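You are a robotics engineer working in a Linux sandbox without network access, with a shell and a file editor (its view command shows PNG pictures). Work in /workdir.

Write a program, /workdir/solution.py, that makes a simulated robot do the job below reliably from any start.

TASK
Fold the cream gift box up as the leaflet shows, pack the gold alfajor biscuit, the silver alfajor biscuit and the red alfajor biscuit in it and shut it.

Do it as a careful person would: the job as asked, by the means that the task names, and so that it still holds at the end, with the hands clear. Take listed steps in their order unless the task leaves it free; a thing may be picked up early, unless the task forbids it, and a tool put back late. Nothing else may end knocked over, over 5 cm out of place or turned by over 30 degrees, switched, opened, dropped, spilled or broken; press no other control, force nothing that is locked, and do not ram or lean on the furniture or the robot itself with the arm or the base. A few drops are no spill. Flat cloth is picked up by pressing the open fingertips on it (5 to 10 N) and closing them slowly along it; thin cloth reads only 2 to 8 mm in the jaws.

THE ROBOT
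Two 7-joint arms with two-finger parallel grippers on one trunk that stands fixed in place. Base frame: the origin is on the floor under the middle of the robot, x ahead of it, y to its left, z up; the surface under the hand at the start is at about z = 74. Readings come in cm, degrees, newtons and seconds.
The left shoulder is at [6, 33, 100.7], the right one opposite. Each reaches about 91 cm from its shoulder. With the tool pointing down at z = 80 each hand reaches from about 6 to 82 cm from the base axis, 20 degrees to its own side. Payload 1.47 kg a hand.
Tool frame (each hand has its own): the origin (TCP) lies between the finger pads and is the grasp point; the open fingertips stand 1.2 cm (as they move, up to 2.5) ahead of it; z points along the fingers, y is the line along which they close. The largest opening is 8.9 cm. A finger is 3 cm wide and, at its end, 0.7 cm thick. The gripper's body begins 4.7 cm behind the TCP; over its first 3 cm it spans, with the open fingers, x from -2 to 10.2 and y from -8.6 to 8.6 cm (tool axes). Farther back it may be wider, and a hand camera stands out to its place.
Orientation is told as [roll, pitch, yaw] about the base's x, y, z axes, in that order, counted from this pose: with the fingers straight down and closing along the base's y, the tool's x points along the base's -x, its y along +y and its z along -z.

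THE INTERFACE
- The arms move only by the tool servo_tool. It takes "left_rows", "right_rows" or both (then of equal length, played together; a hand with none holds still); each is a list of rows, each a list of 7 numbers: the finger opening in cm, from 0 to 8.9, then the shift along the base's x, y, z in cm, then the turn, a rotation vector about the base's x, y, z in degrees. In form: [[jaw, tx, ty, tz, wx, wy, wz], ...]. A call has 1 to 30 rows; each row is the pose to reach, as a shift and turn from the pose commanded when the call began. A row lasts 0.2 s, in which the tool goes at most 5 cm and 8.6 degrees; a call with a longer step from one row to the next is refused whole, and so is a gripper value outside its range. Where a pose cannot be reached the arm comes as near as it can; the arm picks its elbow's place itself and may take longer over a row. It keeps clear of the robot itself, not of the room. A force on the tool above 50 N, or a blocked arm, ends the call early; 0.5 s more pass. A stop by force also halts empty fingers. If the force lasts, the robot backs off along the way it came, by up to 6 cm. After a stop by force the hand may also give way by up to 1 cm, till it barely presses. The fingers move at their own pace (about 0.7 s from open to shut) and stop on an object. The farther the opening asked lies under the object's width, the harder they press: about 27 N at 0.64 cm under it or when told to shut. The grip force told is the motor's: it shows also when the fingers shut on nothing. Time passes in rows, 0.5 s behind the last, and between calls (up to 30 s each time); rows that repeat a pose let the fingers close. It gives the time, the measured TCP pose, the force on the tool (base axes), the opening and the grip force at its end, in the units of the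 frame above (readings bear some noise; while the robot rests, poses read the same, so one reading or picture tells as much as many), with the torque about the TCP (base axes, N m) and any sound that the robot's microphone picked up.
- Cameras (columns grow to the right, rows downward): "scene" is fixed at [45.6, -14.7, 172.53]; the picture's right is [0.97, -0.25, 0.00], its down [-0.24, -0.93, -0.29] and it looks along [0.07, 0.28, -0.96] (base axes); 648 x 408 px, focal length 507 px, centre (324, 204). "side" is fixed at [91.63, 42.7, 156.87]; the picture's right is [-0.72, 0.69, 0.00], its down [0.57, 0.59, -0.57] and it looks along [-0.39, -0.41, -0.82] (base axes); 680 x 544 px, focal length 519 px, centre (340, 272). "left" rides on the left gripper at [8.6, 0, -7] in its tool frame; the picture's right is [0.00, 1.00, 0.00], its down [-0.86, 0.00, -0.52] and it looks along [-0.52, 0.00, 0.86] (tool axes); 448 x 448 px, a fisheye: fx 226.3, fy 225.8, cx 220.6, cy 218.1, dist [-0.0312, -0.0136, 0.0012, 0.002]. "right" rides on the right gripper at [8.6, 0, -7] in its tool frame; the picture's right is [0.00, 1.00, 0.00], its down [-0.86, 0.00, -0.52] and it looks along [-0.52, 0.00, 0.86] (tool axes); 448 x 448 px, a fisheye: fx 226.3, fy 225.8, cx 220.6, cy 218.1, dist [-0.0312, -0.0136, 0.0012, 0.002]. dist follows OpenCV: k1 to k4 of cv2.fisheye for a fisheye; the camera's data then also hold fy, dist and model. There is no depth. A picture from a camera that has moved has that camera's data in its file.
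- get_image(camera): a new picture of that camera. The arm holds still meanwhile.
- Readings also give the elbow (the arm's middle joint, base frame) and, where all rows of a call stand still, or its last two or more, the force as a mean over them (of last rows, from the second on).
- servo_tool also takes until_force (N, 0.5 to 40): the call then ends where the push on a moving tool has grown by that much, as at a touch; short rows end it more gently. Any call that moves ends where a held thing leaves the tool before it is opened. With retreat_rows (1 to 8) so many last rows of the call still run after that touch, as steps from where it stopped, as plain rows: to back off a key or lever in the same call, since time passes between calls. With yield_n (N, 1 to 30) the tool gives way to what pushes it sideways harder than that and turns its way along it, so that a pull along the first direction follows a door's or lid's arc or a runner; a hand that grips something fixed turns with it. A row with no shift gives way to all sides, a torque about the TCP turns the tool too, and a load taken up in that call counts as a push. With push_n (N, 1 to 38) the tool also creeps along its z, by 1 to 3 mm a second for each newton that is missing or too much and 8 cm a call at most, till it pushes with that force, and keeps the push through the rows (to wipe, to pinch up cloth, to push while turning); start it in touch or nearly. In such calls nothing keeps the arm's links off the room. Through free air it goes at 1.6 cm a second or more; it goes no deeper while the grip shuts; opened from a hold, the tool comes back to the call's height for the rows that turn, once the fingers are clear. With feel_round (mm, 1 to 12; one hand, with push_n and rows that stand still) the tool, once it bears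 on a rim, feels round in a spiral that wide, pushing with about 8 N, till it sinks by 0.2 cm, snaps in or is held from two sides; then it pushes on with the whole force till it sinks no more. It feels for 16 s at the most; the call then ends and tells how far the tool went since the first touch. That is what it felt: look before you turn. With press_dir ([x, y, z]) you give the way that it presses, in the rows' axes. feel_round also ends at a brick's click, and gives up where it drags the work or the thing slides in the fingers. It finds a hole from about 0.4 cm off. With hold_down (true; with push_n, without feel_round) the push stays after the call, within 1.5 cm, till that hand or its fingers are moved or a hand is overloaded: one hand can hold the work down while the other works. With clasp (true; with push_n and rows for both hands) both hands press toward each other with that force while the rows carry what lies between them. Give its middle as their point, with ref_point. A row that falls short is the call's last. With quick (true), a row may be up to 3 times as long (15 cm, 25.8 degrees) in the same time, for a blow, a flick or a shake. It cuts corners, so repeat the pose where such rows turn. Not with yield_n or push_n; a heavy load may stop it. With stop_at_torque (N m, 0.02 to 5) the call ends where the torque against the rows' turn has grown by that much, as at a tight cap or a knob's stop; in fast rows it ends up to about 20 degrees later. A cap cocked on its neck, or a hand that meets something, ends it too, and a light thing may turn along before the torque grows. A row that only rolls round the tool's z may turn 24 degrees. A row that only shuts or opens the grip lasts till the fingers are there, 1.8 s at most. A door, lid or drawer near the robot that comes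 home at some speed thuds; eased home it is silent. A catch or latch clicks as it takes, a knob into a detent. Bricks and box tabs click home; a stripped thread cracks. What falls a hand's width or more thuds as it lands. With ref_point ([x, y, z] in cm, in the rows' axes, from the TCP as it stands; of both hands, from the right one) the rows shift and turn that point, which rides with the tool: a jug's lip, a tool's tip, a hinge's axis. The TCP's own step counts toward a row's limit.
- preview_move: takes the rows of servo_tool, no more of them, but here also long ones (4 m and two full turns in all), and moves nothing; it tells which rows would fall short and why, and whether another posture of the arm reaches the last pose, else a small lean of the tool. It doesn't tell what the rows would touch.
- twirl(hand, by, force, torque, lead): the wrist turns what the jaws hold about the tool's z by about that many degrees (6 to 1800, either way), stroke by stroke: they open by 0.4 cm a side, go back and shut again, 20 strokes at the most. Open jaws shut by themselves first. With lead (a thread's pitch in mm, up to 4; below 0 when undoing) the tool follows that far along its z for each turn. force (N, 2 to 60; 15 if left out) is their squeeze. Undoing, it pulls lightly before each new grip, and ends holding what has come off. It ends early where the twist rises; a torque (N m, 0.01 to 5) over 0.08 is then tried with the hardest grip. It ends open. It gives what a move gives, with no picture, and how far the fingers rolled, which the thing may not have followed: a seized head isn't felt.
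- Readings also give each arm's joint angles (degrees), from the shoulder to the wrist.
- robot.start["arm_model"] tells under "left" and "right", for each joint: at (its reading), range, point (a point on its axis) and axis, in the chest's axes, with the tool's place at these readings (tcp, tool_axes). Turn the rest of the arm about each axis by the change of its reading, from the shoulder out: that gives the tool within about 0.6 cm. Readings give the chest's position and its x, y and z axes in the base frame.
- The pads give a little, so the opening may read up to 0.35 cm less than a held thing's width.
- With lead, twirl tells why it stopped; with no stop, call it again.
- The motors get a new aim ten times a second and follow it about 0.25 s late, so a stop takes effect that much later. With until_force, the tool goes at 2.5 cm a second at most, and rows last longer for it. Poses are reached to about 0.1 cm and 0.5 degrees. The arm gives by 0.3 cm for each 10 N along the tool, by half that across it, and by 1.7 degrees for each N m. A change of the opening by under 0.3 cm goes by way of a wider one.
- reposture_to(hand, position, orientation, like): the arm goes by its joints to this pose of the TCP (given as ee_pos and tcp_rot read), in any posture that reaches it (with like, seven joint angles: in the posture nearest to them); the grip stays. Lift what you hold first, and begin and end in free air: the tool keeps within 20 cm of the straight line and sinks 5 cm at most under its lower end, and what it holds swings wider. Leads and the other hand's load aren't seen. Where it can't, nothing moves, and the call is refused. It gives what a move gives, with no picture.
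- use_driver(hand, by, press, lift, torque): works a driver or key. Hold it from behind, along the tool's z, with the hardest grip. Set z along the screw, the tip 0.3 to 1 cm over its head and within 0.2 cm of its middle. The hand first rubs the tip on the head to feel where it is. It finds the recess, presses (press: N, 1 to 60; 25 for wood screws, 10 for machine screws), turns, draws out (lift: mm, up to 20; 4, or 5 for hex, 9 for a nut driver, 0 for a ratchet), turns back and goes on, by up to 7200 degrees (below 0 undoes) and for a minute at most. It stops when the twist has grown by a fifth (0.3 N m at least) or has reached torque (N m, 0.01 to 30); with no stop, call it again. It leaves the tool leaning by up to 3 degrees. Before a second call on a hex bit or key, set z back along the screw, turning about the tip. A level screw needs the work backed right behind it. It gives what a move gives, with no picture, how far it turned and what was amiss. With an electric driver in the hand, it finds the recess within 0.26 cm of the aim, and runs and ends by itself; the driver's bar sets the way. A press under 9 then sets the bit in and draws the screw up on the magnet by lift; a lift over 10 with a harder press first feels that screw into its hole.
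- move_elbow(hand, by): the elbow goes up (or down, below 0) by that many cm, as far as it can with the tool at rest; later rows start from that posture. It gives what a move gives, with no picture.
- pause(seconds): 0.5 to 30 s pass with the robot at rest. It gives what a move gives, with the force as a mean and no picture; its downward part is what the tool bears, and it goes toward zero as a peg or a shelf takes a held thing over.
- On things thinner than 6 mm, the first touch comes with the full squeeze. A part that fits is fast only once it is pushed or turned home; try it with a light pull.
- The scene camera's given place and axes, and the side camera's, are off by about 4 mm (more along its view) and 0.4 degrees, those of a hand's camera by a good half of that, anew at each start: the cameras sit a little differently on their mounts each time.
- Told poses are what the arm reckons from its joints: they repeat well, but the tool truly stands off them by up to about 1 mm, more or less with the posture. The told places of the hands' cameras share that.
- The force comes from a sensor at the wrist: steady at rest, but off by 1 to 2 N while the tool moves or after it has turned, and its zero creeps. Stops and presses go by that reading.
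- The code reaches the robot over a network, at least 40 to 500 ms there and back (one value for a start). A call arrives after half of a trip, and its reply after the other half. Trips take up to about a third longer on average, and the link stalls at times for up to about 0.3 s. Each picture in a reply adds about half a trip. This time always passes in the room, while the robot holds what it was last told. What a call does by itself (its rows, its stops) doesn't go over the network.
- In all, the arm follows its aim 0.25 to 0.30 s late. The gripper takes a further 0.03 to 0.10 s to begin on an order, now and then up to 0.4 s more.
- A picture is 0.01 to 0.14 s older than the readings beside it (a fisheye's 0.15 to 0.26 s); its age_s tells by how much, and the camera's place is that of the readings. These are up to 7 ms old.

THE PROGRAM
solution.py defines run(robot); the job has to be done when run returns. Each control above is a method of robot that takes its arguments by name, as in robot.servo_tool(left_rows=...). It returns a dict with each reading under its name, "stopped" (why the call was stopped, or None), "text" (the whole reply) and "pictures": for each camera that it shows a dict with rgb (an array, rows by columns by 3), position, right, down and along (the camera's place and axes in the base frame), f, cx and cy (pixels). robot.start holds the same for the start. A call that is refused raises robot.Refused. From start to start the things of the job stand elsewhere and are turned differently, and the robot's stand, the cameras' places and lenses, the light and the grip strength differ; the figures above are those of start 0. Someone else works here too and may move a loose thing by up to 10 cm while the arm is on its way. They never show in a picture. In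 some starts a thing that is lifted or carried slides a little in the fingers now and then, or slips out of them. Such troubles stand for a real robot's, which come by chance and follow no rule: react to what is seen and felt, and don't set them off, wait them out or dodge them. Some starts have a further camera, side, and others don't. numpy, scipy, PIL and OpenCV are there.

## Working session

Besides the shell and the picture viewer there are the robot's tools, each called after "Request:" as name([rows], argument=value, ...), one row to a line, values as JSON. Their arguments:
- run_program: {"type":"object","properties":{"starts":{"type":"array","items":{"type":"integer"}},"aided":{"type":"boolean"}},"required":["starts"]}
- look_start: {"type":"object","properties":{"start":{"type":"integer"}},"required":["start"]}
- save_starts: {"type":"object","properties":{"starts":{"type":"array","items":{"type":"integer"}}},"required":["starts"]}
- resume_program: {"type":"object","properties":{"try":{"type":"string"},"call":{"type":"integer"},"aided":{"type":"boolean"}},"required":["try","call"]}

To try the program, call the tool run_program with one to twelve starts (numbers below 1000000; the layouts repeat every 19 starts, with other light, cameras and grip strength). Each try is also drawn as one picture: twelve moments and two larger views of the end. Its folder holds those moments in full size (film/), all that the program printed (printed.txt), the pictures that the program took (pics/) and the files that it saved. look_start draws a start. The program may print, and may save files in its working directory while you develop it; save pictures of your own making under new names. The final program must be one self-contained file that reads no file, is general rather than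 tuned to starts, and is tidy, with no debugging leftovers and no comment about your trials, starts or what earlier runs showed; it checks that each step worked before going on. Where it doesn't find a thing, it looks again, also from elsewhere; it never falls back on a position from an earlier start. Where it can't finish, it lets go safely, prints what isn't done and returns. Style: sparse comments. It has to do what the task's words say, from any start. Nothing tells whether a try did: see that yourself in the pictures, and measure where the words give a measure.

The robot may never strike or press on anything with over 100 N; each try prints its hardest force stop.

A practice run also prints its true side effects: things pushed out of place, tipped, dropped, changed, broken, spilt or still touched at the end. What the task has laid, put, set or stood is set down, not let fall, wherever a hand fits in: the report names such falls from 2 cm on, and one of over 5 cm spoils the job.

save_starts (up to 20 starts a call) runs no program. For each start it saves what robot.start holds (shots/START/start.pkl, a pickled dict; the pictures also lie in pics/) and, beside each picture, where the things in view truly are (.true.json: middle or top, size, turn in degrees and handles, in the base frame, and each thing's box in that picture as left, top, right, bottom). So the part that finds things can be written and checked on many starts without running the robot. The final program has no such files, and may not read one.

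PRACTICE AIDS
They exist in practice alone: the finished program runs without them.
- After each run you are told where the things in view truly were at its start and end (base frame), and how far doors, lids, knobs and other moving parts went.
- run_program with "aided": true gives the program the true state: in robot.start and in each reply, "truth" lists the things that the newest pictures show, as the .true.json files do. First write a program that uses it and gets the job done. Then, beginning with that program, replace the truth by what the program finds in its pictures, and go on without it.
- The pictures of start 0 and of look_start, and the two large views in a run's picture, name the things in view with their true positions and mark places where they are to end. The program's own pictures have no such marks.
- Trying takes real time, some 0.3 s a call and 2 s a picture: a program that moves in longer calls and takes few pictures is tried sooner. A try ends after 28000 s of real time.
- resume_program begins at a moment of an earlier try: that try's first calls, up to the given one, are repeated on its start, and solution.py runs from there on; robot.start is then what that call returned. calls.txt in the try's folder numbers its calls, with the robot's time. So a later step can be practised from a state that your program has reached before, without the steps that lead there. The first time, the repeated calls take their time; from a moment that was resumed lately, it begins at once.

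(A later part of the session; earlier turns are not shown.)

View /workdir/v/s0_scene.png

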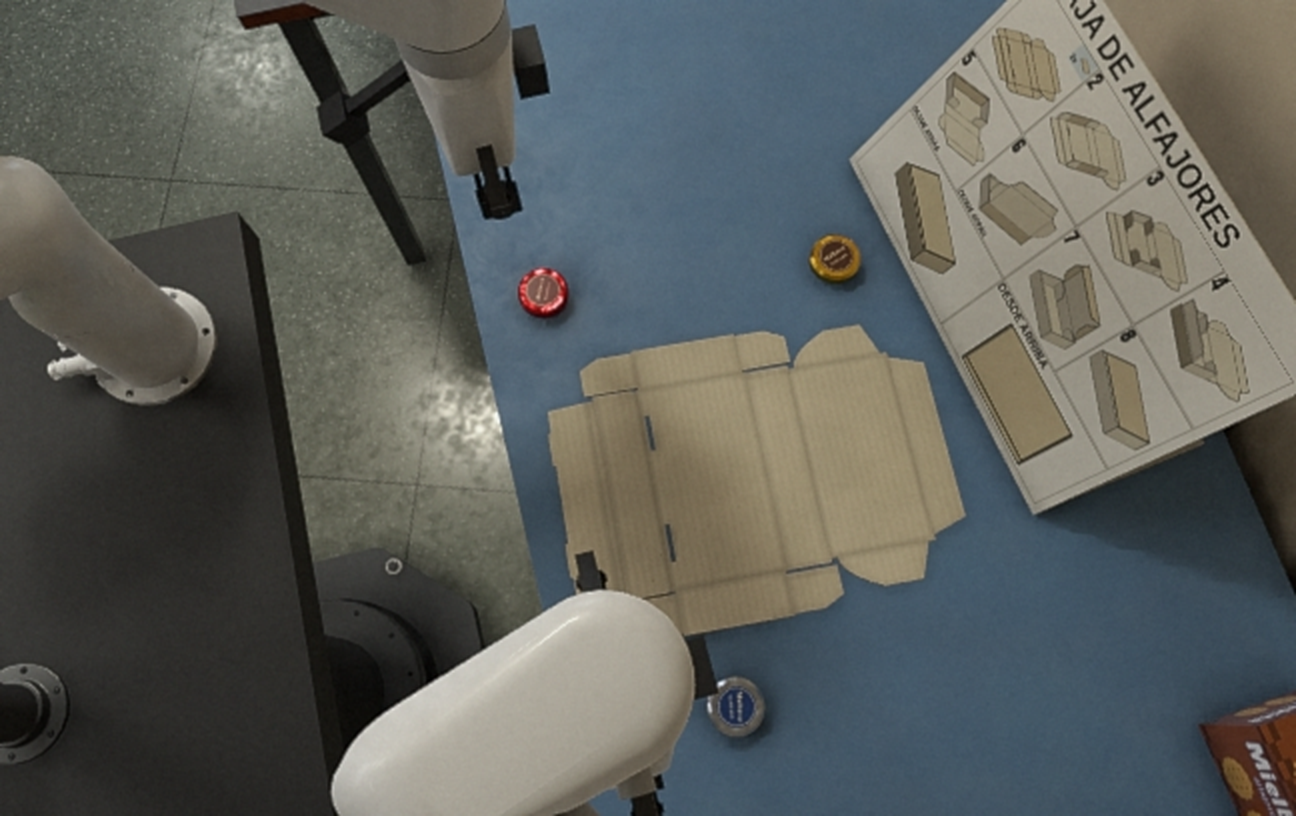

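View /workdir/v/s0_side.png

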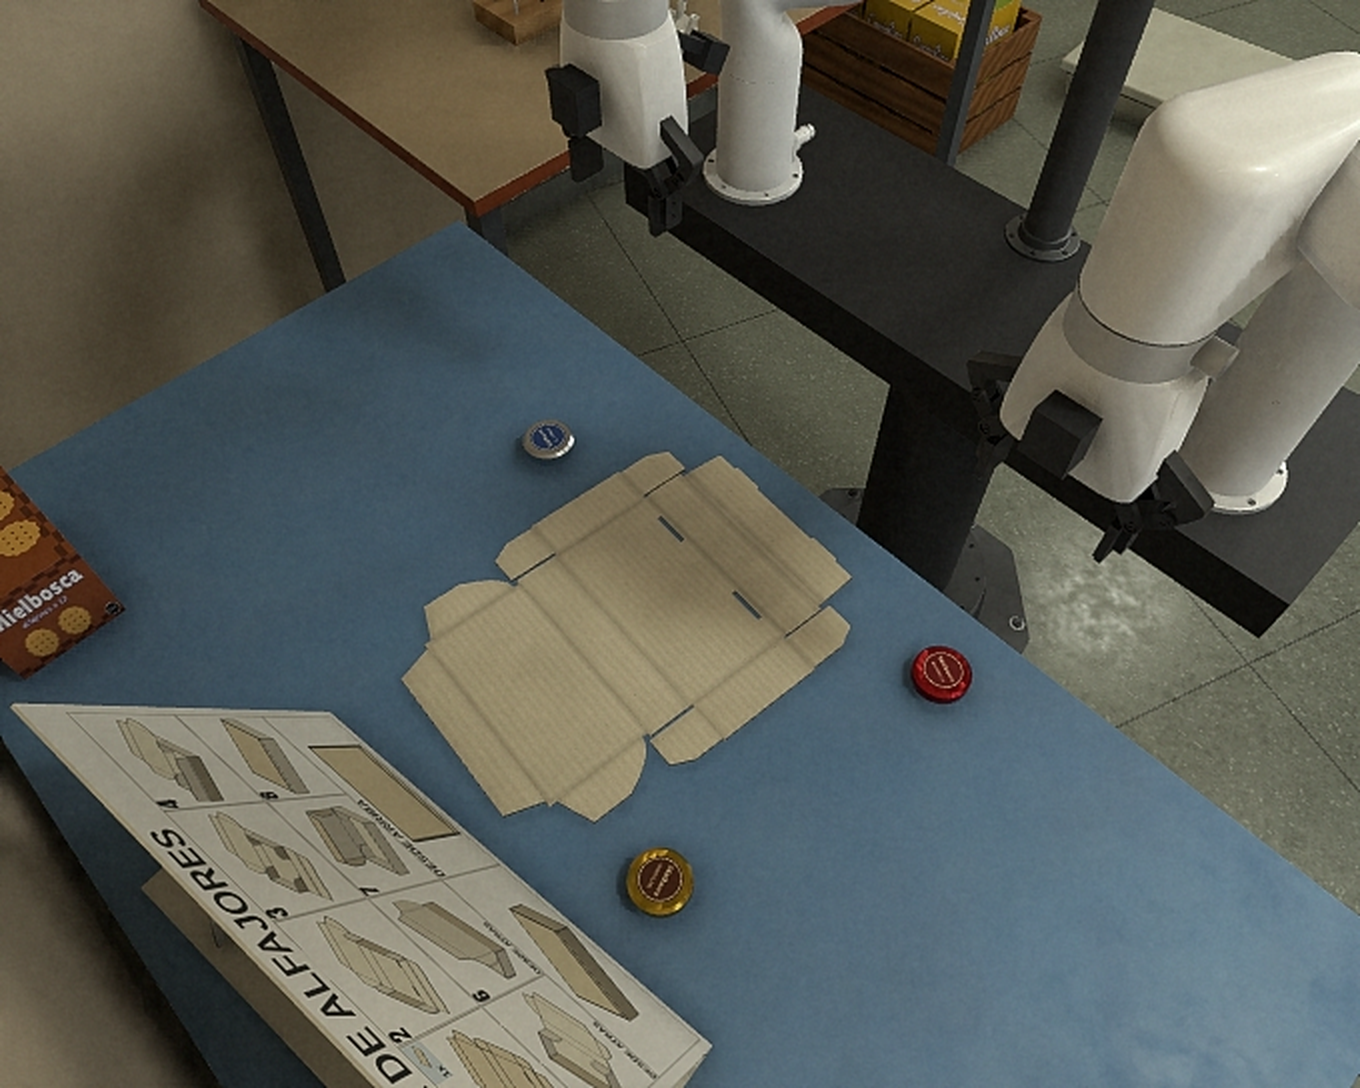

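```bash
cd /workdir; python3 -c "
from PIL import Image,ImageDraw
for k,rng in enumerate([range(1,10),range(10,19)]):
    M=Image.new('RGB',(648*3,408*3))
    for i,s in enumerate(rng):
        im=Image.open('shots/%d/pics/000_scene.png'%s).convert('RGB'); ImageDraw.Draw(im).text((5,5),str(s),fill='yellow',font_size=24)
        M.paste(im,(648*(i%3),408*(i//3)))
    M.save('v/all%d.png'%k)
"
```

```text
(no output)
```

View /workdir/v/all0.png

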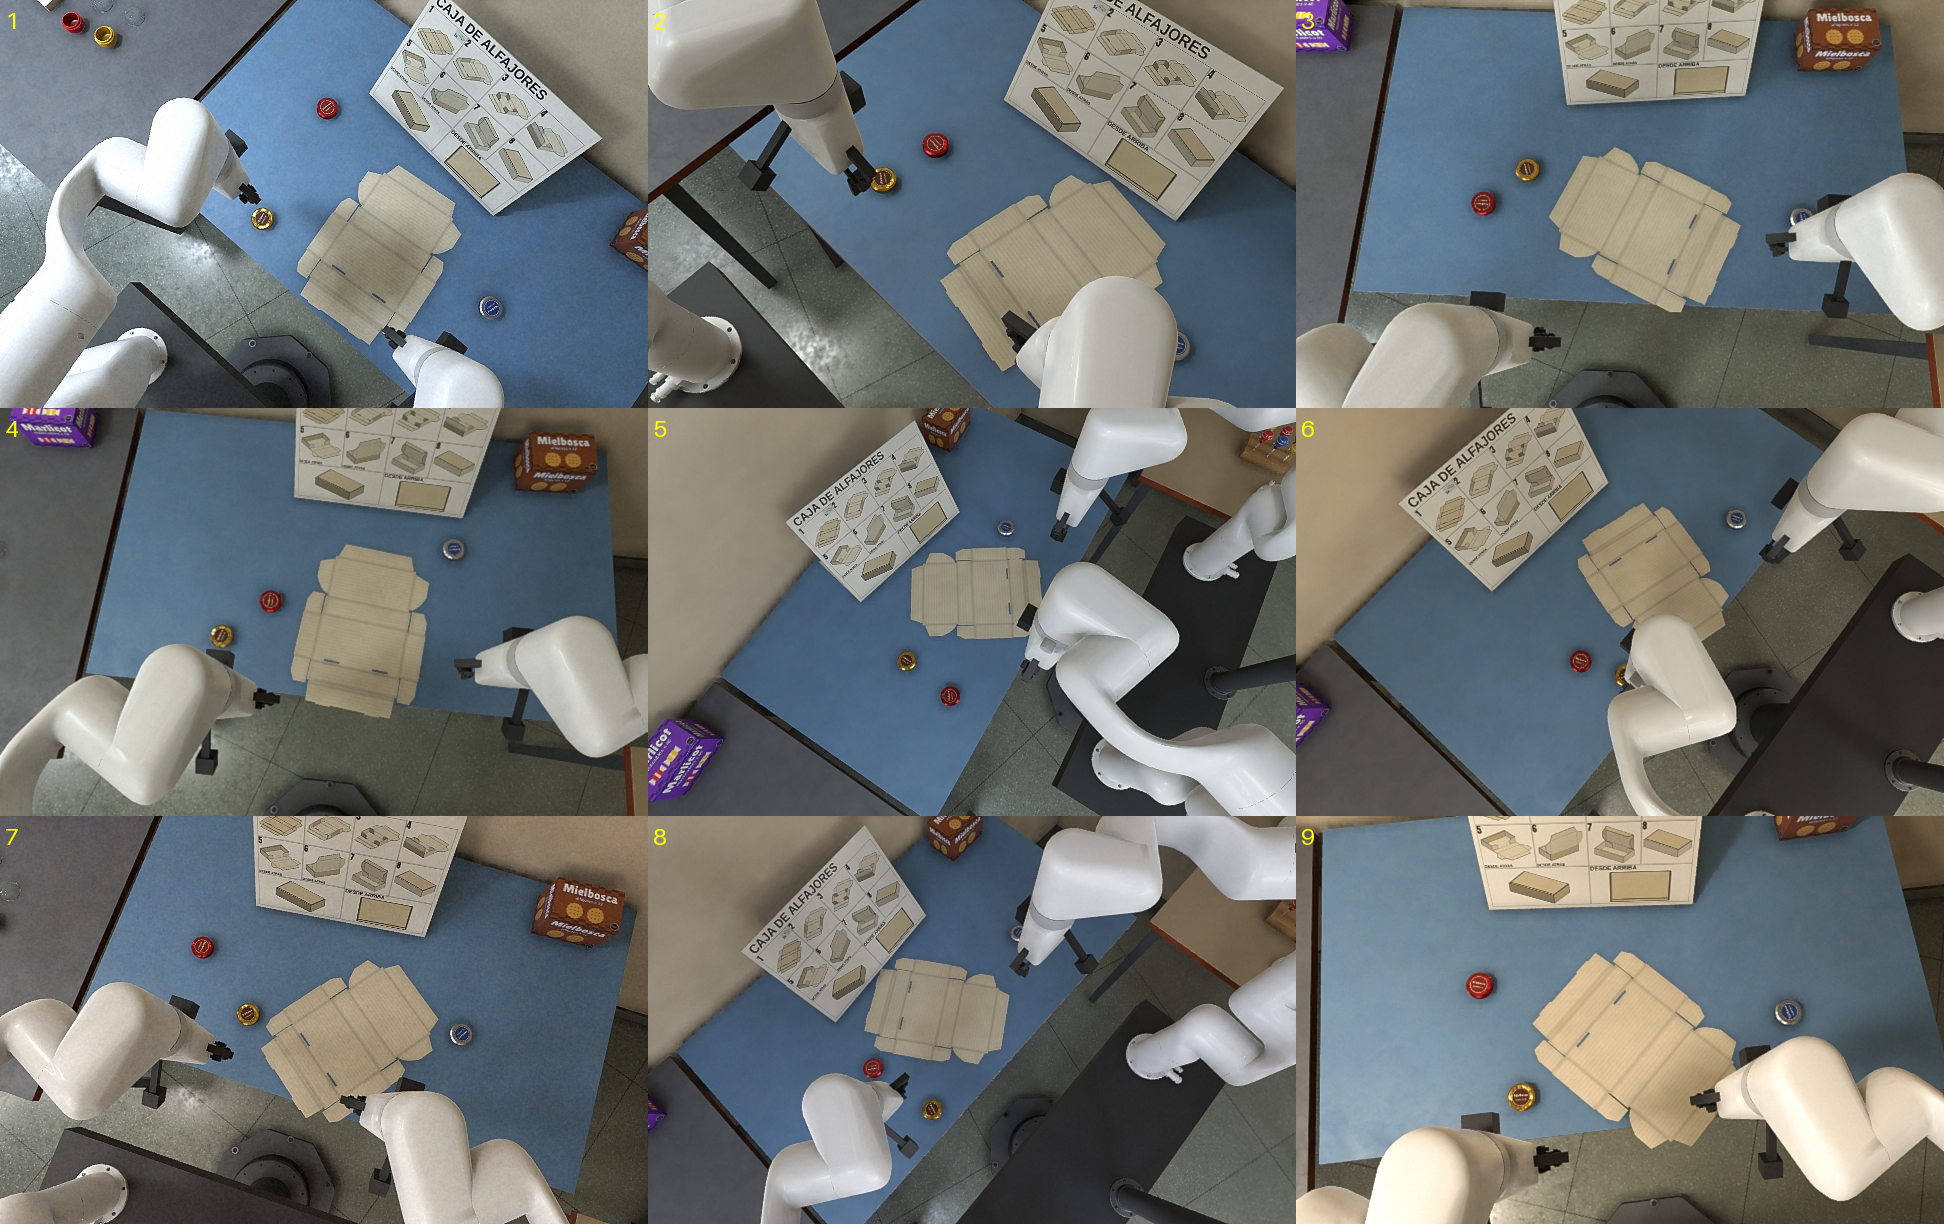

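View /workdir/v/all1.png

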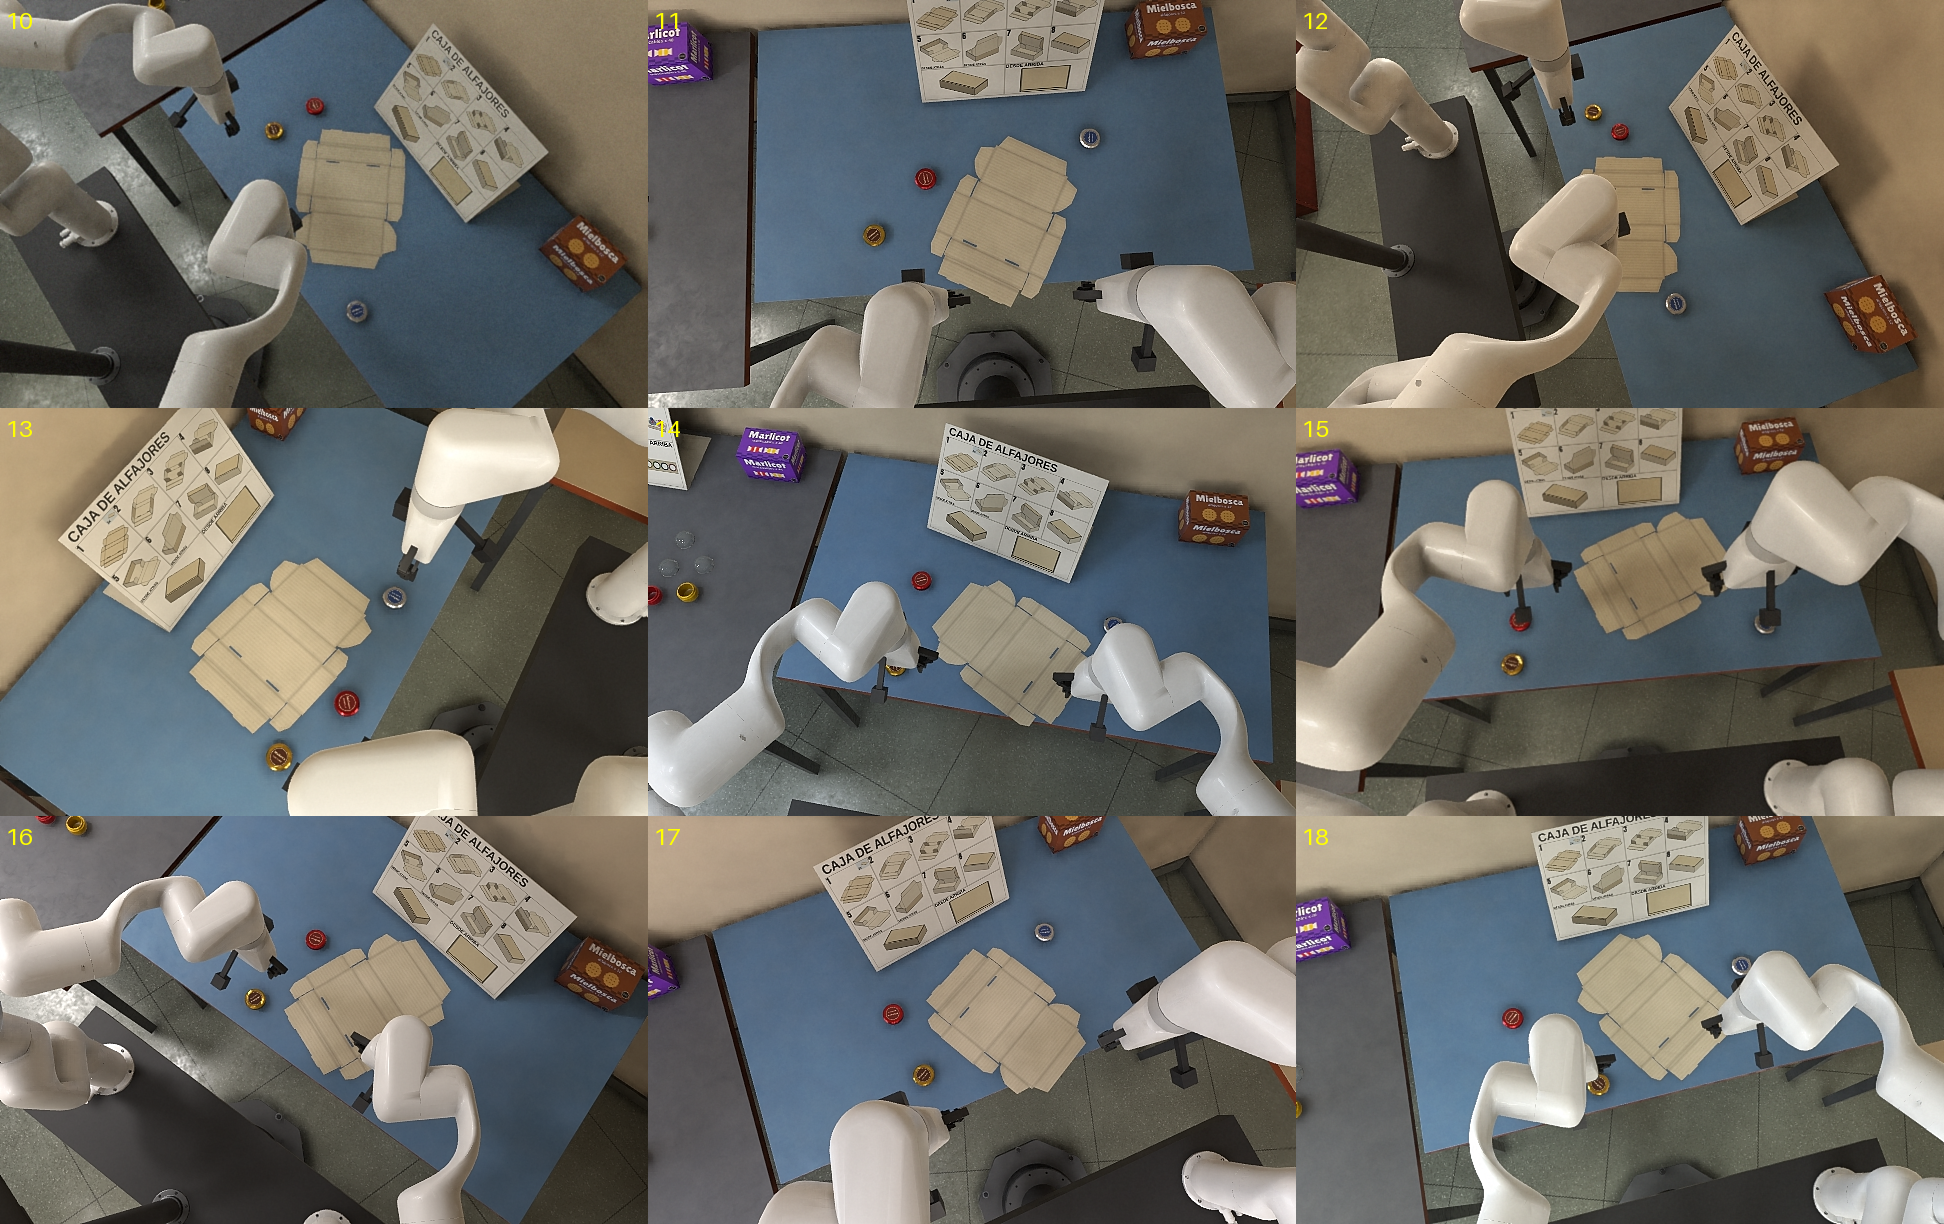

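```bash
cd /workdir; mkdir -p tools; cat > tools/geom0.py <<'E'
import json,pickle,numpy as np,collections
acc=collections.defaultdict(list)
for s in range(19):
    seen={}
    for c in ['scene','right','left','side']:
        d=json.load(open('shots/%d/pics/000_%s.true.json'%(s,c)))
        for e in d['things']: seen[e['name']]=e
    b=seen['cream gift box']; th=np.radians(b['yaw']+90); c=np.array(b['centre'][:2])
    # refine by centre-line parts
    pts=[np.array(e[k][:2]) for n,e in seen.items() for k in('centre','pivot') if k in e and n[15:] in('inner wall','wall top','front wall','back wall','lid','lid flap')]+[c]
    P=np.array(pts)-np.mean(pts,0); u=np.linalg.svd(P)[2][0]
    if u@[np.cos(th),np.sin(th)]<0:u=-u
    th=np.arctan2(u[1],u[0])
    R=np.array([[np.cos(th),np.sin(th)],[-np.sin(th),np.cos(th)]])
    for n,e in seen.items():
        if 'pivot' in e:
            acc[n[15:]].append(np.r_[R@(np.array(e['centre'][:2])-c),R@(np.array(e['pivot'][:2])-c),R@np.array(e['axis'][:2]),R@(np.array(e['handles'][0][:2])-c) if 'handles' in e else [0,0],e['shut_open']])
np.set_printoptions(precision=2,suppress=True,linewidth=200)
for n,v in acc.items(): print('%-16s'%n,len(v),np.mean(v,0))
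E
python3 tools/geom0.py
cat > tools/cam.py <<'E'
import numpy as np,cv2
def project(p,P):
    P=np.asarray(P,float); d=P-np.asarray(p['position'])
    x=d@np.asarray(p['right']);y=d@np.asarray(p['down']);z=d@np.asarray(p['along'])
    if p.get('model')=='fisheye':
        r=np.hypot(x,y);t=np.arctan2(r,z);k=p['dist']
        td=t*(1+k[0]*t**2+k[1]*t**4+k[2]*t**6+k[3]*t**8);s=td/np.maximum(r,1e-9)
        return np.stack([p['cx']+p['f']*x*s,p['cy']+p['fy']*y*s],-1)
    return np.stack([p['cx']+p['f']*x/z,p['cy']+p['f']*y/z],-1)
def ortho(p,c,th,xr,yr,res,z=74.3):
    xs=np.arange(xr[0],xr[1],1/res);ys=np.arange(yr[1],yr[0],-1/res)
    X,Y=np.meshgrid(xs,ys)
    P=np.stack([c[0]+np.cos(th)*X-np.sin(th)*Y,c[1]+np.sin(th)*X+np.cos(th)*Y,0*X+z],-1)
    uv=project(p,P).astype(np.float32)
    return cv2.remap(p['rgb'],uv[...,0],uv[...,1],cv2.INTER_CUBIC)
E
python3 -c "
import sys;sys.path.insert(0,'tools')
from cam import *
import pickle
from PIL import Image
st=pickle.load(open('shots/0/start.pkl','rb'))
im=ortho(st['pictures']['side'],(57.4,5.3),np.radians(-4.45),(-18,28),(-17,17),30)
for x in range(-18,28,2):
    cv2.line(im,((x+18)*30,0),((x+18)*30,12),(255,255,0));cv2.putText(im,str(x),((x+18)*30-5,26),0,.4,(255,255,0))
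for y in range(-16,17,2):
    cv2.line(im,(0,(17-y)*30),(12,(17-y)*30),(255,255,0));cv2.putText(im,str(y),(14,(17-y)*30+4),0,.4,(255,255,0))
Image.fromarray(im).save('v/ortho.png')
im=np.array(Image.open('shots/2/pics/000_scene.png').convert('RGB'))
H=cv2.getPerspectiveTransform(np.float32([[433,-45],[636,88],[532,218],[356,99]]),np.float32([[0,0],[1200,0],[1200,900],[0,900]]))
Image.fromarray(cv2.warpPerspective(im,H,(1200,900),flags=cv2.INTER_CUBIC)).save('v/leaf.png')
"
```

```text
right front ear  19 [ -8.05 -12.28  -5.32 -12.36   0.     1.   -10.11 -11.87  90.     0.  ]
left front ear   13 [ -8.02  12.31  -5.3   12.38  -0.     1.   -10.11  11.41  90.     0.  ]
right side       19 [ -0.   -12.32  -0.01 -10.14  -1.     0.     0.     0.    90.     0.  ]
left side        15 [ 0.   12.33 -0.01 10.15  1.    0.    0.    0.   90.    0.  ]
wall top         15 [-10.33   0.01  -9.95   0.     0.     1.     0.     0.    90.     0.  ]
inner wall       14 [-12.76   0.01 -10.64   0.01   0.     1.   -14.08   0.02  90.     0.  ]
front wall       16 [-7.84 -0.   -5.66  0.01 -0.    1.    0.    0.   90.    0.  ]
right back ear   18 [  7.75 -12.28   5.31 -12.36   0.    -1.     9.56 -11.88  90.     0.  ]
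left back ear    13 [ 7.76 12.3   5.32 12.37 -0.   -1.    9.57 11.43 90.    0.  ]
back wall        19 [ 7.82  0.    5.65  0.   -0.   -1.    0.    0.   90.    0.  ]
right lid wing   14 [ 15.36 -11.25  15.13  -9.7   -1.    -0.    16.35 -12.39  90.     0.  ]
left lid wing    11 [15.37 11.24 15.15  9.71  1.   -0.   16.36 12.39 90.    0.  ]
lid              11 [15.11  0.01  9.96 -0.01 -0.   -1.    0.    0.   90.    0.  ]
lid flap         7 [21.98 -0.01 20.25  0.   -0.   -1.   22.96 -0.02 90.    0.  ]
```

View /workdir/v/ortho.png

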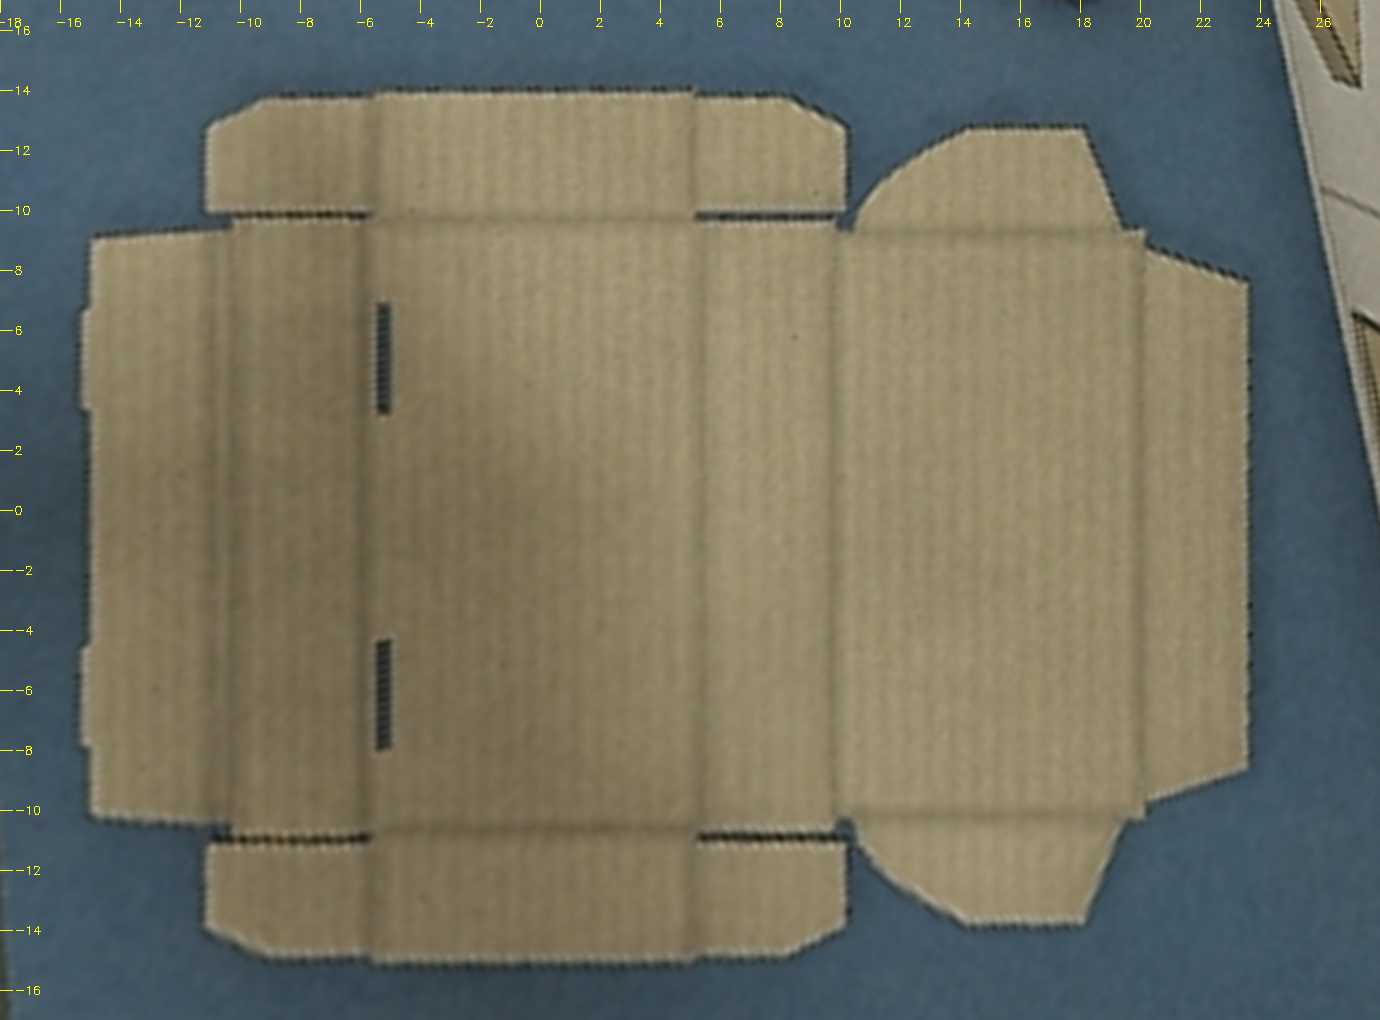

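View /workdir/v/leaf.png

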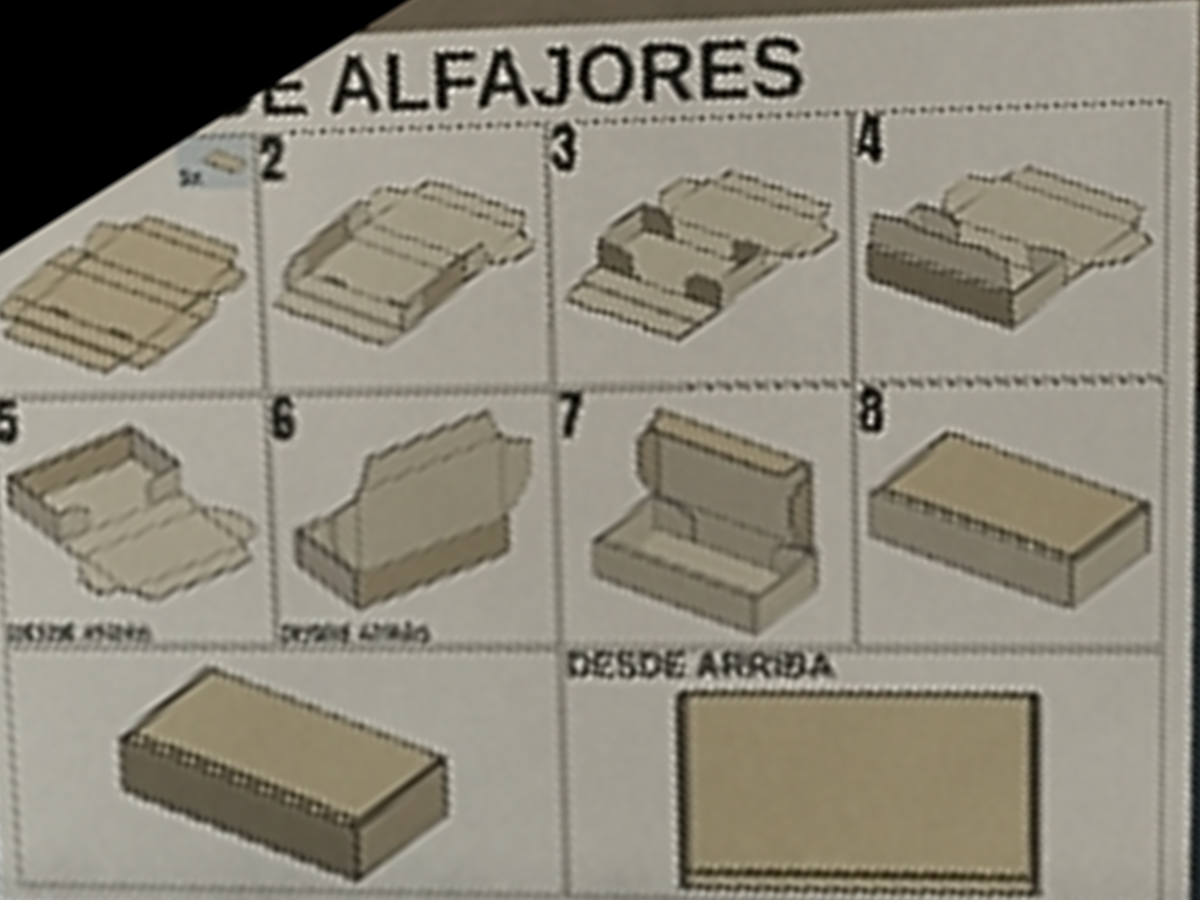

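```bash
cd /workdir; pip list 2>/dev/null | head -30; which gcc g++ cc; cat > solution.py <<'E'
import numpy as np, pickle
from scipy.spatial.transform import Rotation as Rot

def run(robot):
    s=robot.start
    print([k for k in s])
    r=robot.servo_tool(left_rows=[[0,0,-1*i,0,0,0,0] for i in range(1,6)])
    print(r['text'], list(r['pictures']), [k for k in r])
    print(len(r.get('truth',[])))
    # left points down at (55,15,95); right camera looks at it
    L=np.array(r['left_ee_pos']);R=np.array(r['right_ee_pos'])
    n=20
    dl=np.array([55,12,92])-L; dr=np.array([55,-2,101])-R
    w=(Rot.from_euler('x',50,degrees=True)*Rot.from_euler('z',90,degrees=True)).as_rotvec(degrees=True)
    p=robot.preview_move(left_rows=[[0,*dl,0,0,90]],right_rows=[[8.9,*dr,*w]])
    print(p)
    r=robot.servo_tool(left_rows=[[0,*(dl*i/n),0,0,-90*i/n] for i in range(1,n+1)],right_rows=[[8.9,*(dr*i/n),*(w*i/n)] for i in range(1,n+1)])
    print(r['text'])
    r=robot.get_image(camera='right'); print(r['text'],[k for k in r]); print(r.get('truth'))
    robot.get_image(camera='side')
    r=robot.servo_tool(left_rows=[[8.9,0,0,0,0,0,0]])
    robot.get_image(camera='right')
    robot.get_image(camera='side')
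    r=robot.servo_tool(left_rows=[[3,0,0,0,0,0,90*i/12] for i in range(1,13)])
    print(r['text'])
    robot.get_image(camera='right')
    robot.get_image(camera='side')
E
```

```text
which: no gcc in (/usr/local/sbin:/usr/local/bin:/usr/sbin:/usr/bin:/sbin:/bin)
which: no g++ in (/usr/local/sbin:/usr/local/bin:/usr/sbin:/usr/bin:/sbin:/bin)
which: no cc in (/usr/local/sbin:/usr/local/bin:/usr/sbin:/usr/bin:/sbin:/bin)
```

Request:
run_program(starts=[0], aided=true)

```text
start 0: the program ran to its end; ended at 17 s after 11 calls; force stops 0; side effects: none; picture: runs/002_start0/film.png
truly, at the start (base frame, cm): cream gift box middle [57.4, 5.3, 74.1], turned -94.0 degrees; alfajor biscuit middle [76.2, 24.5, 74.9], turned 19.0 degrees; cream gift box inside top [57.5, 5.3, 74.3], turned -94.0 degrees; alfajor biscuit middle [53.8, -16.1, 74.9], turned -102.0 degrees; alfajor biscuit middle [45.9, 28.4, 74.9], turned 66.0 degrees; cream gift box right front ear middle [48.4, -6.3, 74.1], turned to -0.0 degrees (shut 90.0, open 0.0); cream gift box left front ear middle [50.3, 18.2, 74.1], turned to -0.0 degrees (shut 90.0, open 0.0); cream gift box right side middle [56.4, -7.0, 74.1], turned to 0.0 degrees (shut 90.0, open 0.0); cream gift box left side middle [58.3, 17.6, 74.1], turned to 0.0 degrees (shut 90.0, open 0.0); cream gift box wall top middle [47.1, 6.1, 74.1], turned to -0.0 degrees (shut 90.0, open 0.0); cream gift box inner wall middle [44.7, 6.3, 74.1], turned to -0.0 degrees (shut 90.0, open 0.0); cream gift box front wall middle [49.6, 5.9, 74.1], turned to -0.0 degrees (shut 90.0, open 0.0); cream gift box right back ear middle [64.1, -7.5, 74.1], turned to 0.0 degrees (shut 90.0, open 0.0); cream gift box left back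 ear middle [66.1, 17.0, 74.1], turned to 0.0 degrees (shut 90.0, open 0.0); cream gift box back wall middle [65.2, 4.7, 74.1], turned to -0.0 degrees (shut 90.0, open 0.0); cream gift box right lid wing middle [71.8, -7.1, 74.1], turned to 0.0 degrees (shut 90.0, open 0.0)
truly, at the end (base frame, cm): cream gift box middle [57.4, 5.3, 74.1], turned -94.0 degrees; alfajor biscuit middle [76.2, 24.5, 74.9], turned 19.0 degrees; cream gift box inside top [57.5, 5.3, 74.3], turned -94.0 degrees; alfajor biscuit middle [53.8, -16.1, 74.9], turned -102.0 degrees; alfajor biscuit middle [45.9, 28.4, 74.9], turned 66.0 degrees; cream gift box left front ear middle [50.3, 18.2, 74.1], turned to -0.0 degrees (shut 90.0, open 0.0); cream gift box left side middle [58.3, 17.6, 74.1], turned to 0.0 degrees (shut 90.0, open 0.0); cream gift box front wall middle [49.6, 5.9, 74.1], turned to -0.0 degrees (shut 90.0, open 0.0); cream gift box wall top middle [47.1, 6.1, 74.1], turned to -0.0 degrees (shut 90.0, open 0.0); cream gift box inner wall middle [44.7, 6.3, 74.1], turned to -0.0 degrees (shut 90.0, open 0.0); cream gift box left back ear middle [66.1, 17.0, 74.1], turned to 0.0 degrees (shut 90.0, open 0.0); cream gift box back wall middle [65.2, 4.7, 74.1], turned to -0.0 degrees (shut 90.0, open 0.0); cream gift box right front ear middle [48.4, -6.3, 74.1], turned to -0.0 degrees (shut 90.0, open 0.0); cream gift box right side middle [56.4, -7.0, 74.1], turned to 0.0 degrees (shut 90.0, open 0.0); cream gift box left lid wing middle [73.6, 15.3, 74.1], turned to 0.0 degrees (shut 90.0, open 0.0); cream gift box right back ear middle [64.1, -7.5, 74.1], turned to 0.0 degrees (shut 90.0, open 0.0)
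truly, parts that move: cream gift box right front ear turns from 90 (shut) to 0 (open) degrees: -0 at the start, -0 to -0 on the way, -0 at the end; cream gift box left front ear turns from 90 (shut) to 0 (open) degrees: -0 at the start, -0 to -0 on the way, -0 at the end; cream gift box right side turns from 90 (shut) to 0 (open) degrees: 0 at the start, 0 to 0 on the way, 0 at the end; cream gift box left side turns from 90 (shut) to 0 (open) degrees: 0 at the start, 0 to 0 on the way, 0 at the end; cream gift box wall top turns from 90 (shut) to 0 (open) degrees: -0 at the start, -0 to -0 on the way, -0 at the end; cream gift box inner wall turns from 90 (shut) to 0 (open) degrees: -0 at the start, -0 to -0 on the way, -0 at the end; cream gift box front wall turns from 90 (shut) to 0 (open) degrees: -0 at the start, -0 to -0 on the way, -0 at the end; cream gift box right back ear turns from 90 (shut) to 0 (open) degrees: 0 at the start, 0 to 0 on the way, 0 at the end
.9, 74.1], 'moves': 'turns', 'axis': [0.08, 1.0, 0.0], 'pivot': [51.7, 5.8, 74.1], 'now': -0.0, 'shut_open': [90.0, 0.0]}, {'name': 'cream gift box wall top', 'centre': [47.1, 6.1, 74.1], 'moves': 'turns', 'axis': [0.08, 1.0, 0.0], 'pivot': [47.4, 6.1, 74.1], 'now': -0.0, 'shut_open': [90.0, 0.0]}, {'name': 'cream gift box inner wall', 'centre': [44.7, 6.3, 74.1], 'handles': [[43.3, 6.4, 74.1]], 'moves': 'turns', 'axis': [0.08, 1.0, 0.0], 'pivot': [46.8, 6.2, 74.1], 'now': -0.0, 'shut_open': [90.0, 0.0]}, {'name': 'cream gift box left back ear', 'centre': [66.1, 17.0, 74.1], 'handles': [[67.8, 16.0, 74.1]], 'moves': 'turns', 'axis': [-0.08, -1.0, 0.0], 'pivot': [63.6, 17.2, 74.1], 'now': 0.0, 'shut_open': [90.0, 0.0]}, {'name': 'cream gift box back wall', 'centre': [65.2, 4.7, 74.1], 'moves': 'turns',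 'axis': [-0.08, -1.0, 0.0], 'pivot': [63.0, 4.9, 74.1], 'now': -0.0, 'shut_open': [90.0, 0.0]}, {'name': 'cream gift box right front ear', 'centre': [48.4, -6.3, 74.1], 'handles': [[46.4, -5.7, 74.1]], 'moves': 'turns', 'axis': [0.08, 1.0, 0.0], 'pivot': [51.1, -6.6, 74.1], 'now': -0.0, 'shut_open': [90.0, 0.0]}, {'name': 'cream gift box right side', 'centre': [56.4, -7.0, 74.1], 'moves': 'turns', 'axis': [-1.0, 0.08, 0.0], 'pivot': [56.6, -4.8, 74.1], 'now': 0.0, 'shut_open': [90.0, 0.0]}, {'name': 'cream gift box left lid wing', 'centre': [73.6, 15.3, 74.1], 'handles': [[74.7, 16.4, 74.1]], 'moves': 'turns', 'axis': [1.0, -0.08, 0.0], 'pivot': [73.2, 13.8, 74.1], 'now': 0.0, 'shut_open': [90.0, 0.0]}, {'name': 'cream gift box right back ear', 'centre': [64.1, -7.5, 74.1], 'handles': [[66.0, -7.3, 74.1]], 'moves': 'turns', 'axis': [-0.08, -1.0, 0.0], 'pivot': [61.7, -7.4, 74.1], 'now': 0.0, 'shut_open': [90.0, 0.0]}]
time_s: 15.0
left_ee_pos: [52.07, 15.49, 94.43]
left_tcp_rot: [0.3, -0.1, 24.6]
left_wrist_force: [0.2, 0.4, 0.2]
left_moment: [-0.06, 0.04, -0.01]
left_gripper_width: 2.97
left_grasp_force: 0.0
left_joint angles: [144.0, -96.2, -57.8, 106.8, -86.7, 122.9, -85.5]
left_elbow: [32.4, 46.7, 100.29]
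right_ee_pos: [52.4, -4.78, 101.32]
right_tcp_rot: [10.2, -38.2, 61.9]
right_wrist_force: [0.4, 0.0, -1.2]
right_moment: [0.09, -0.04, 0.07]
right_gripper_width: 8.89
right_grasp_force: 0.0
right_joint angles: [131.0, -93.1, -65.8, 117.5, -75.6, 73.9, -175.5]
right_elbow: [28.89, -52.0, 101.21]
left joints allow a turn about the tool's z of: [90.0, -260.0]
chest position: [-0.0, 0.0, 100.7]
chest axes: [[1.0, 0.0, 0.0], [0.0, 1.0, 0.0], [0.0, 0.0, 1.0]]
```

```bash
cd /workdir; ls runs runs/002_start0 runs/002_start0/*/; cut -c1-900 runs/002_start0/printed.txt | grep -v -E "moment|grasp_force|chest" | head -60; cut -c1-200 runs/002_start0/calls.txt; python3 -c "
import pkgutil;print([m.name for m in pkgutil.iter_modules() if 'site-packages' in str(m.module_finder)])"
```

```text
runs:
002_start0

runs/002_start0:
calls.txt
film
film.png
pics
printed.txt
solution.py

runs/002_start0/film/:
00_0s.png
01_0s.png
02_7s.png
03_7s.png
04_7s.png
05_7s.png
06_15s.png
07_15s.png
08_15s.png
09_15s.png
10_17s.png
11_17s.png

runs/002_start0/pics/:
000_left.json
000_left.png
000_right.json
000_right.png
000_scene.json
000_scene.png
000_side.json
000_side.png
005_right.json
005_right.png
006_side.json
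006_side.png
008_right.json
008_right.png
009_side.json
009_side.png
012_right.json
012_right.png
013_side.json
013_side.png
time_s: 1.9
left_ee_pos: [44.31, 24.83, 100.96]
left_tcp_rot: [0.2, 0.0, 0.1]
left_wrist_force: [-0.1, 0.2, 0.0]
left_gripper_width: 0.0
left_joint angles: [77.4, -31.2, -53.9, 125.5, -25.7, 75.7, -145.3]
left_elbow: [7.39, 46.11, 127.4]
right_ee_pos: [44.41, -12.97, 102.47]
right_tcp_rot: [0.0, 0.0, 0.0]
right_wrist_force: [-0.1, 0.2, 0.0]
right_gripper_width: 8.89
right_joint angles: [53.1, -9.6, -23.8, 116.8, -4.0, 72.0, -149.1]
right_elbow: [7.6, -34.43, 130.4]
left joints allow a turn about the tool's z of: [60.0, -340.0]
16
{'stopped': None, 'text': 'right hand would fall short: row 1 (row 1: joint 7 at its end (1 is at the shoulder); short by 3.6 cm and 24.0 degrees; another posture of the arm reaches the last pose)', 'right hand would fall short': 'row 1 (row 1: joint 7 at its end (1 is at the shoulder); short by 3.6 cm and 24.0 degrees; another posture of the arm reaches the last pose)', 'truth': [{'name': 'cream gift box', 'centre': [57.4, 5.3, 74.1], 'size': [20.3, 11.3, 0.3], 'yaw': -94.0, 'tilt': 0, 'foot_top_z': [74.0, 74.3]}, {'name': 'alfajor biscuit', 'centre': [76.2, 24.5, 74.9], 'size': [5.3, 5.3, 1.8], 'yaw': 19.0, 'tilt': 0, 'foot_top_z': [74.0, 75.8]}, {'name': 'cream gift box inside', 'top': [57.5, 5.3, 74.3], 'size': [17.6, 7.6], 'yaw': -94.0}, {'name': 'alfajor biscuit', 'centre': [53.8, -16.1, 74.9], 'size': [5.3, 5.3, 1.8], 'yaw': -102.0, 'tilt': 0, 'foot_top_z': [74.0, 75.8]}, {'name':
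time_s: 6.6
left_ee_pos: [52.03, 15.5, 94.42]
left_tcp_rot: [0.2, -0.2, -65.3]
left_wrist_force: [-0.4, -0.4, -0.2]
left_gripper_width: 0.0
left_joint angles: [146.4, -100.6, -53.9, 107.4, -90.5, 127.2, -175.2]
left_elbow: [32.81, 45.7, 98.3]
left hand out of reach, approached as far as the arm can: row 15 (row 15: joint 7 at its end (1 is at the shoulder); short by 0.4 cm and 2.0 degrees)
right_ee_pos: [52.37, -4.76, 101.32]
right_tcp_rot: [10.2, -38.3, 61.9]
right_wrist_force: [0.3, -0.2, -0.8]
right_gripper_width: 8.89
right_joint angles: [131.0, -93.3, -65.7, 117.6, -75.8, 73.9, -175.4]
right_elbow: [28.89, -52.0, 101.21]
left joints allow a turn about the tool's z of: [0.0, -350.0]
right joints allow a turn about the tool's z of: [360.0, 0.0]
taken ['stopped', 'text', 'taken', 'truth', 'pictures']
[{'name': 'cream gift box', 'centre': [57.4, 5.3, 74.1], 'size': [20.3, 11.3, 0.3], 'yaw': -94.0, 'tilt': 0, 'foot_top_z': [74.0, 74.3]}, {'name': 'alfajor biscuit', 'centre': [76.2, 24.5, 74.9], 'size': [5.3, 5.3, 1.8], 'yaw': 19.0, 'tilt': 0, 'foot_top_z': [74.0, 75.8]}, {'name': 'cream gift box inside', 'top': [57.5, 5.3, 74.3], 'size': [17.6, 7.6], 'yaw': -94.0}, {'name': 'alfajor biscuit', 'centre': [53.8, -16.1, 74.9], 'size': [5.3, 5.3, 1.8], 'yaw': -102.0, 'tilt': 0, 'foot_top_z': [74.0, 75.8]}, {'name': 'alfajor biscuit', 'centre': [45.9, 28.4, 74.9], 'size': [5.3, 5.3, 1.8], 'yaw': 66.0, 'tilt': 0, 'foot_top_z': [74.0, 75.8]}, {'name': 'cream gift box left front ear', 'centre': [50.3, 18.2, 74.1], 'handles': [[48.2, 17.5, 74.1]], 'moves': 'turns', 'axis': [0.08, 1.0, 0.0], 'pivot': [53.0, 18.1, 74.1], 'now': -0.0, 'shut_open': [90.0, 0.0]}, {'name': 'cream gift box left side', 
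time_s: 15.0
left_ee_pos: [52.07, 15.49, 94.43]
left_tcp_rot: [0.3, -0.1, 24.6]
left_wrist_force: [0.2, 0.4, 0.2]
left_gripper_width: 2.97
left_joint angles: [144.0, -96.2, -57.8, 106.8, -86.7, 122.9, -85.5]
left_elbow: [32.4, 46.7, 100.29]
right_ee_pos: [52.4, -4.78, 101.32]
right_tcp_rot: [10.2, -38.2, 61.9]
right_wrist_force: [0.4, 0.0, -1.2]
right_gripper_width: 8.89
right_joint angles: [131.0, -93.1, -65.8, 117.5, -75.6, 73.9, -175.5]
right_elbow: [28.89, -52.0, 101.21]
left joints allow a turn about the tool's z of: [90.0, -260.0]
1 1.9 s servo_tool
2 2.4 s preview_move
3 6.6 s servo_tool
4 7.1 s get_image
5 7.9 s get_image
6 10.0 s servo_tool
7 10.5 s get_image
8 11.3 s get_image
9 15.0 s servo_tool
10 15.5 s get_image
11 16.3 s get_image
['OpenGL', 'PIL', 'absl', 'etils', 'fsspec', 'glfw', 'importlib_resources', 'mujoco', 'numpy', 'scipy', 'typing_extensions', 'zipp']
```

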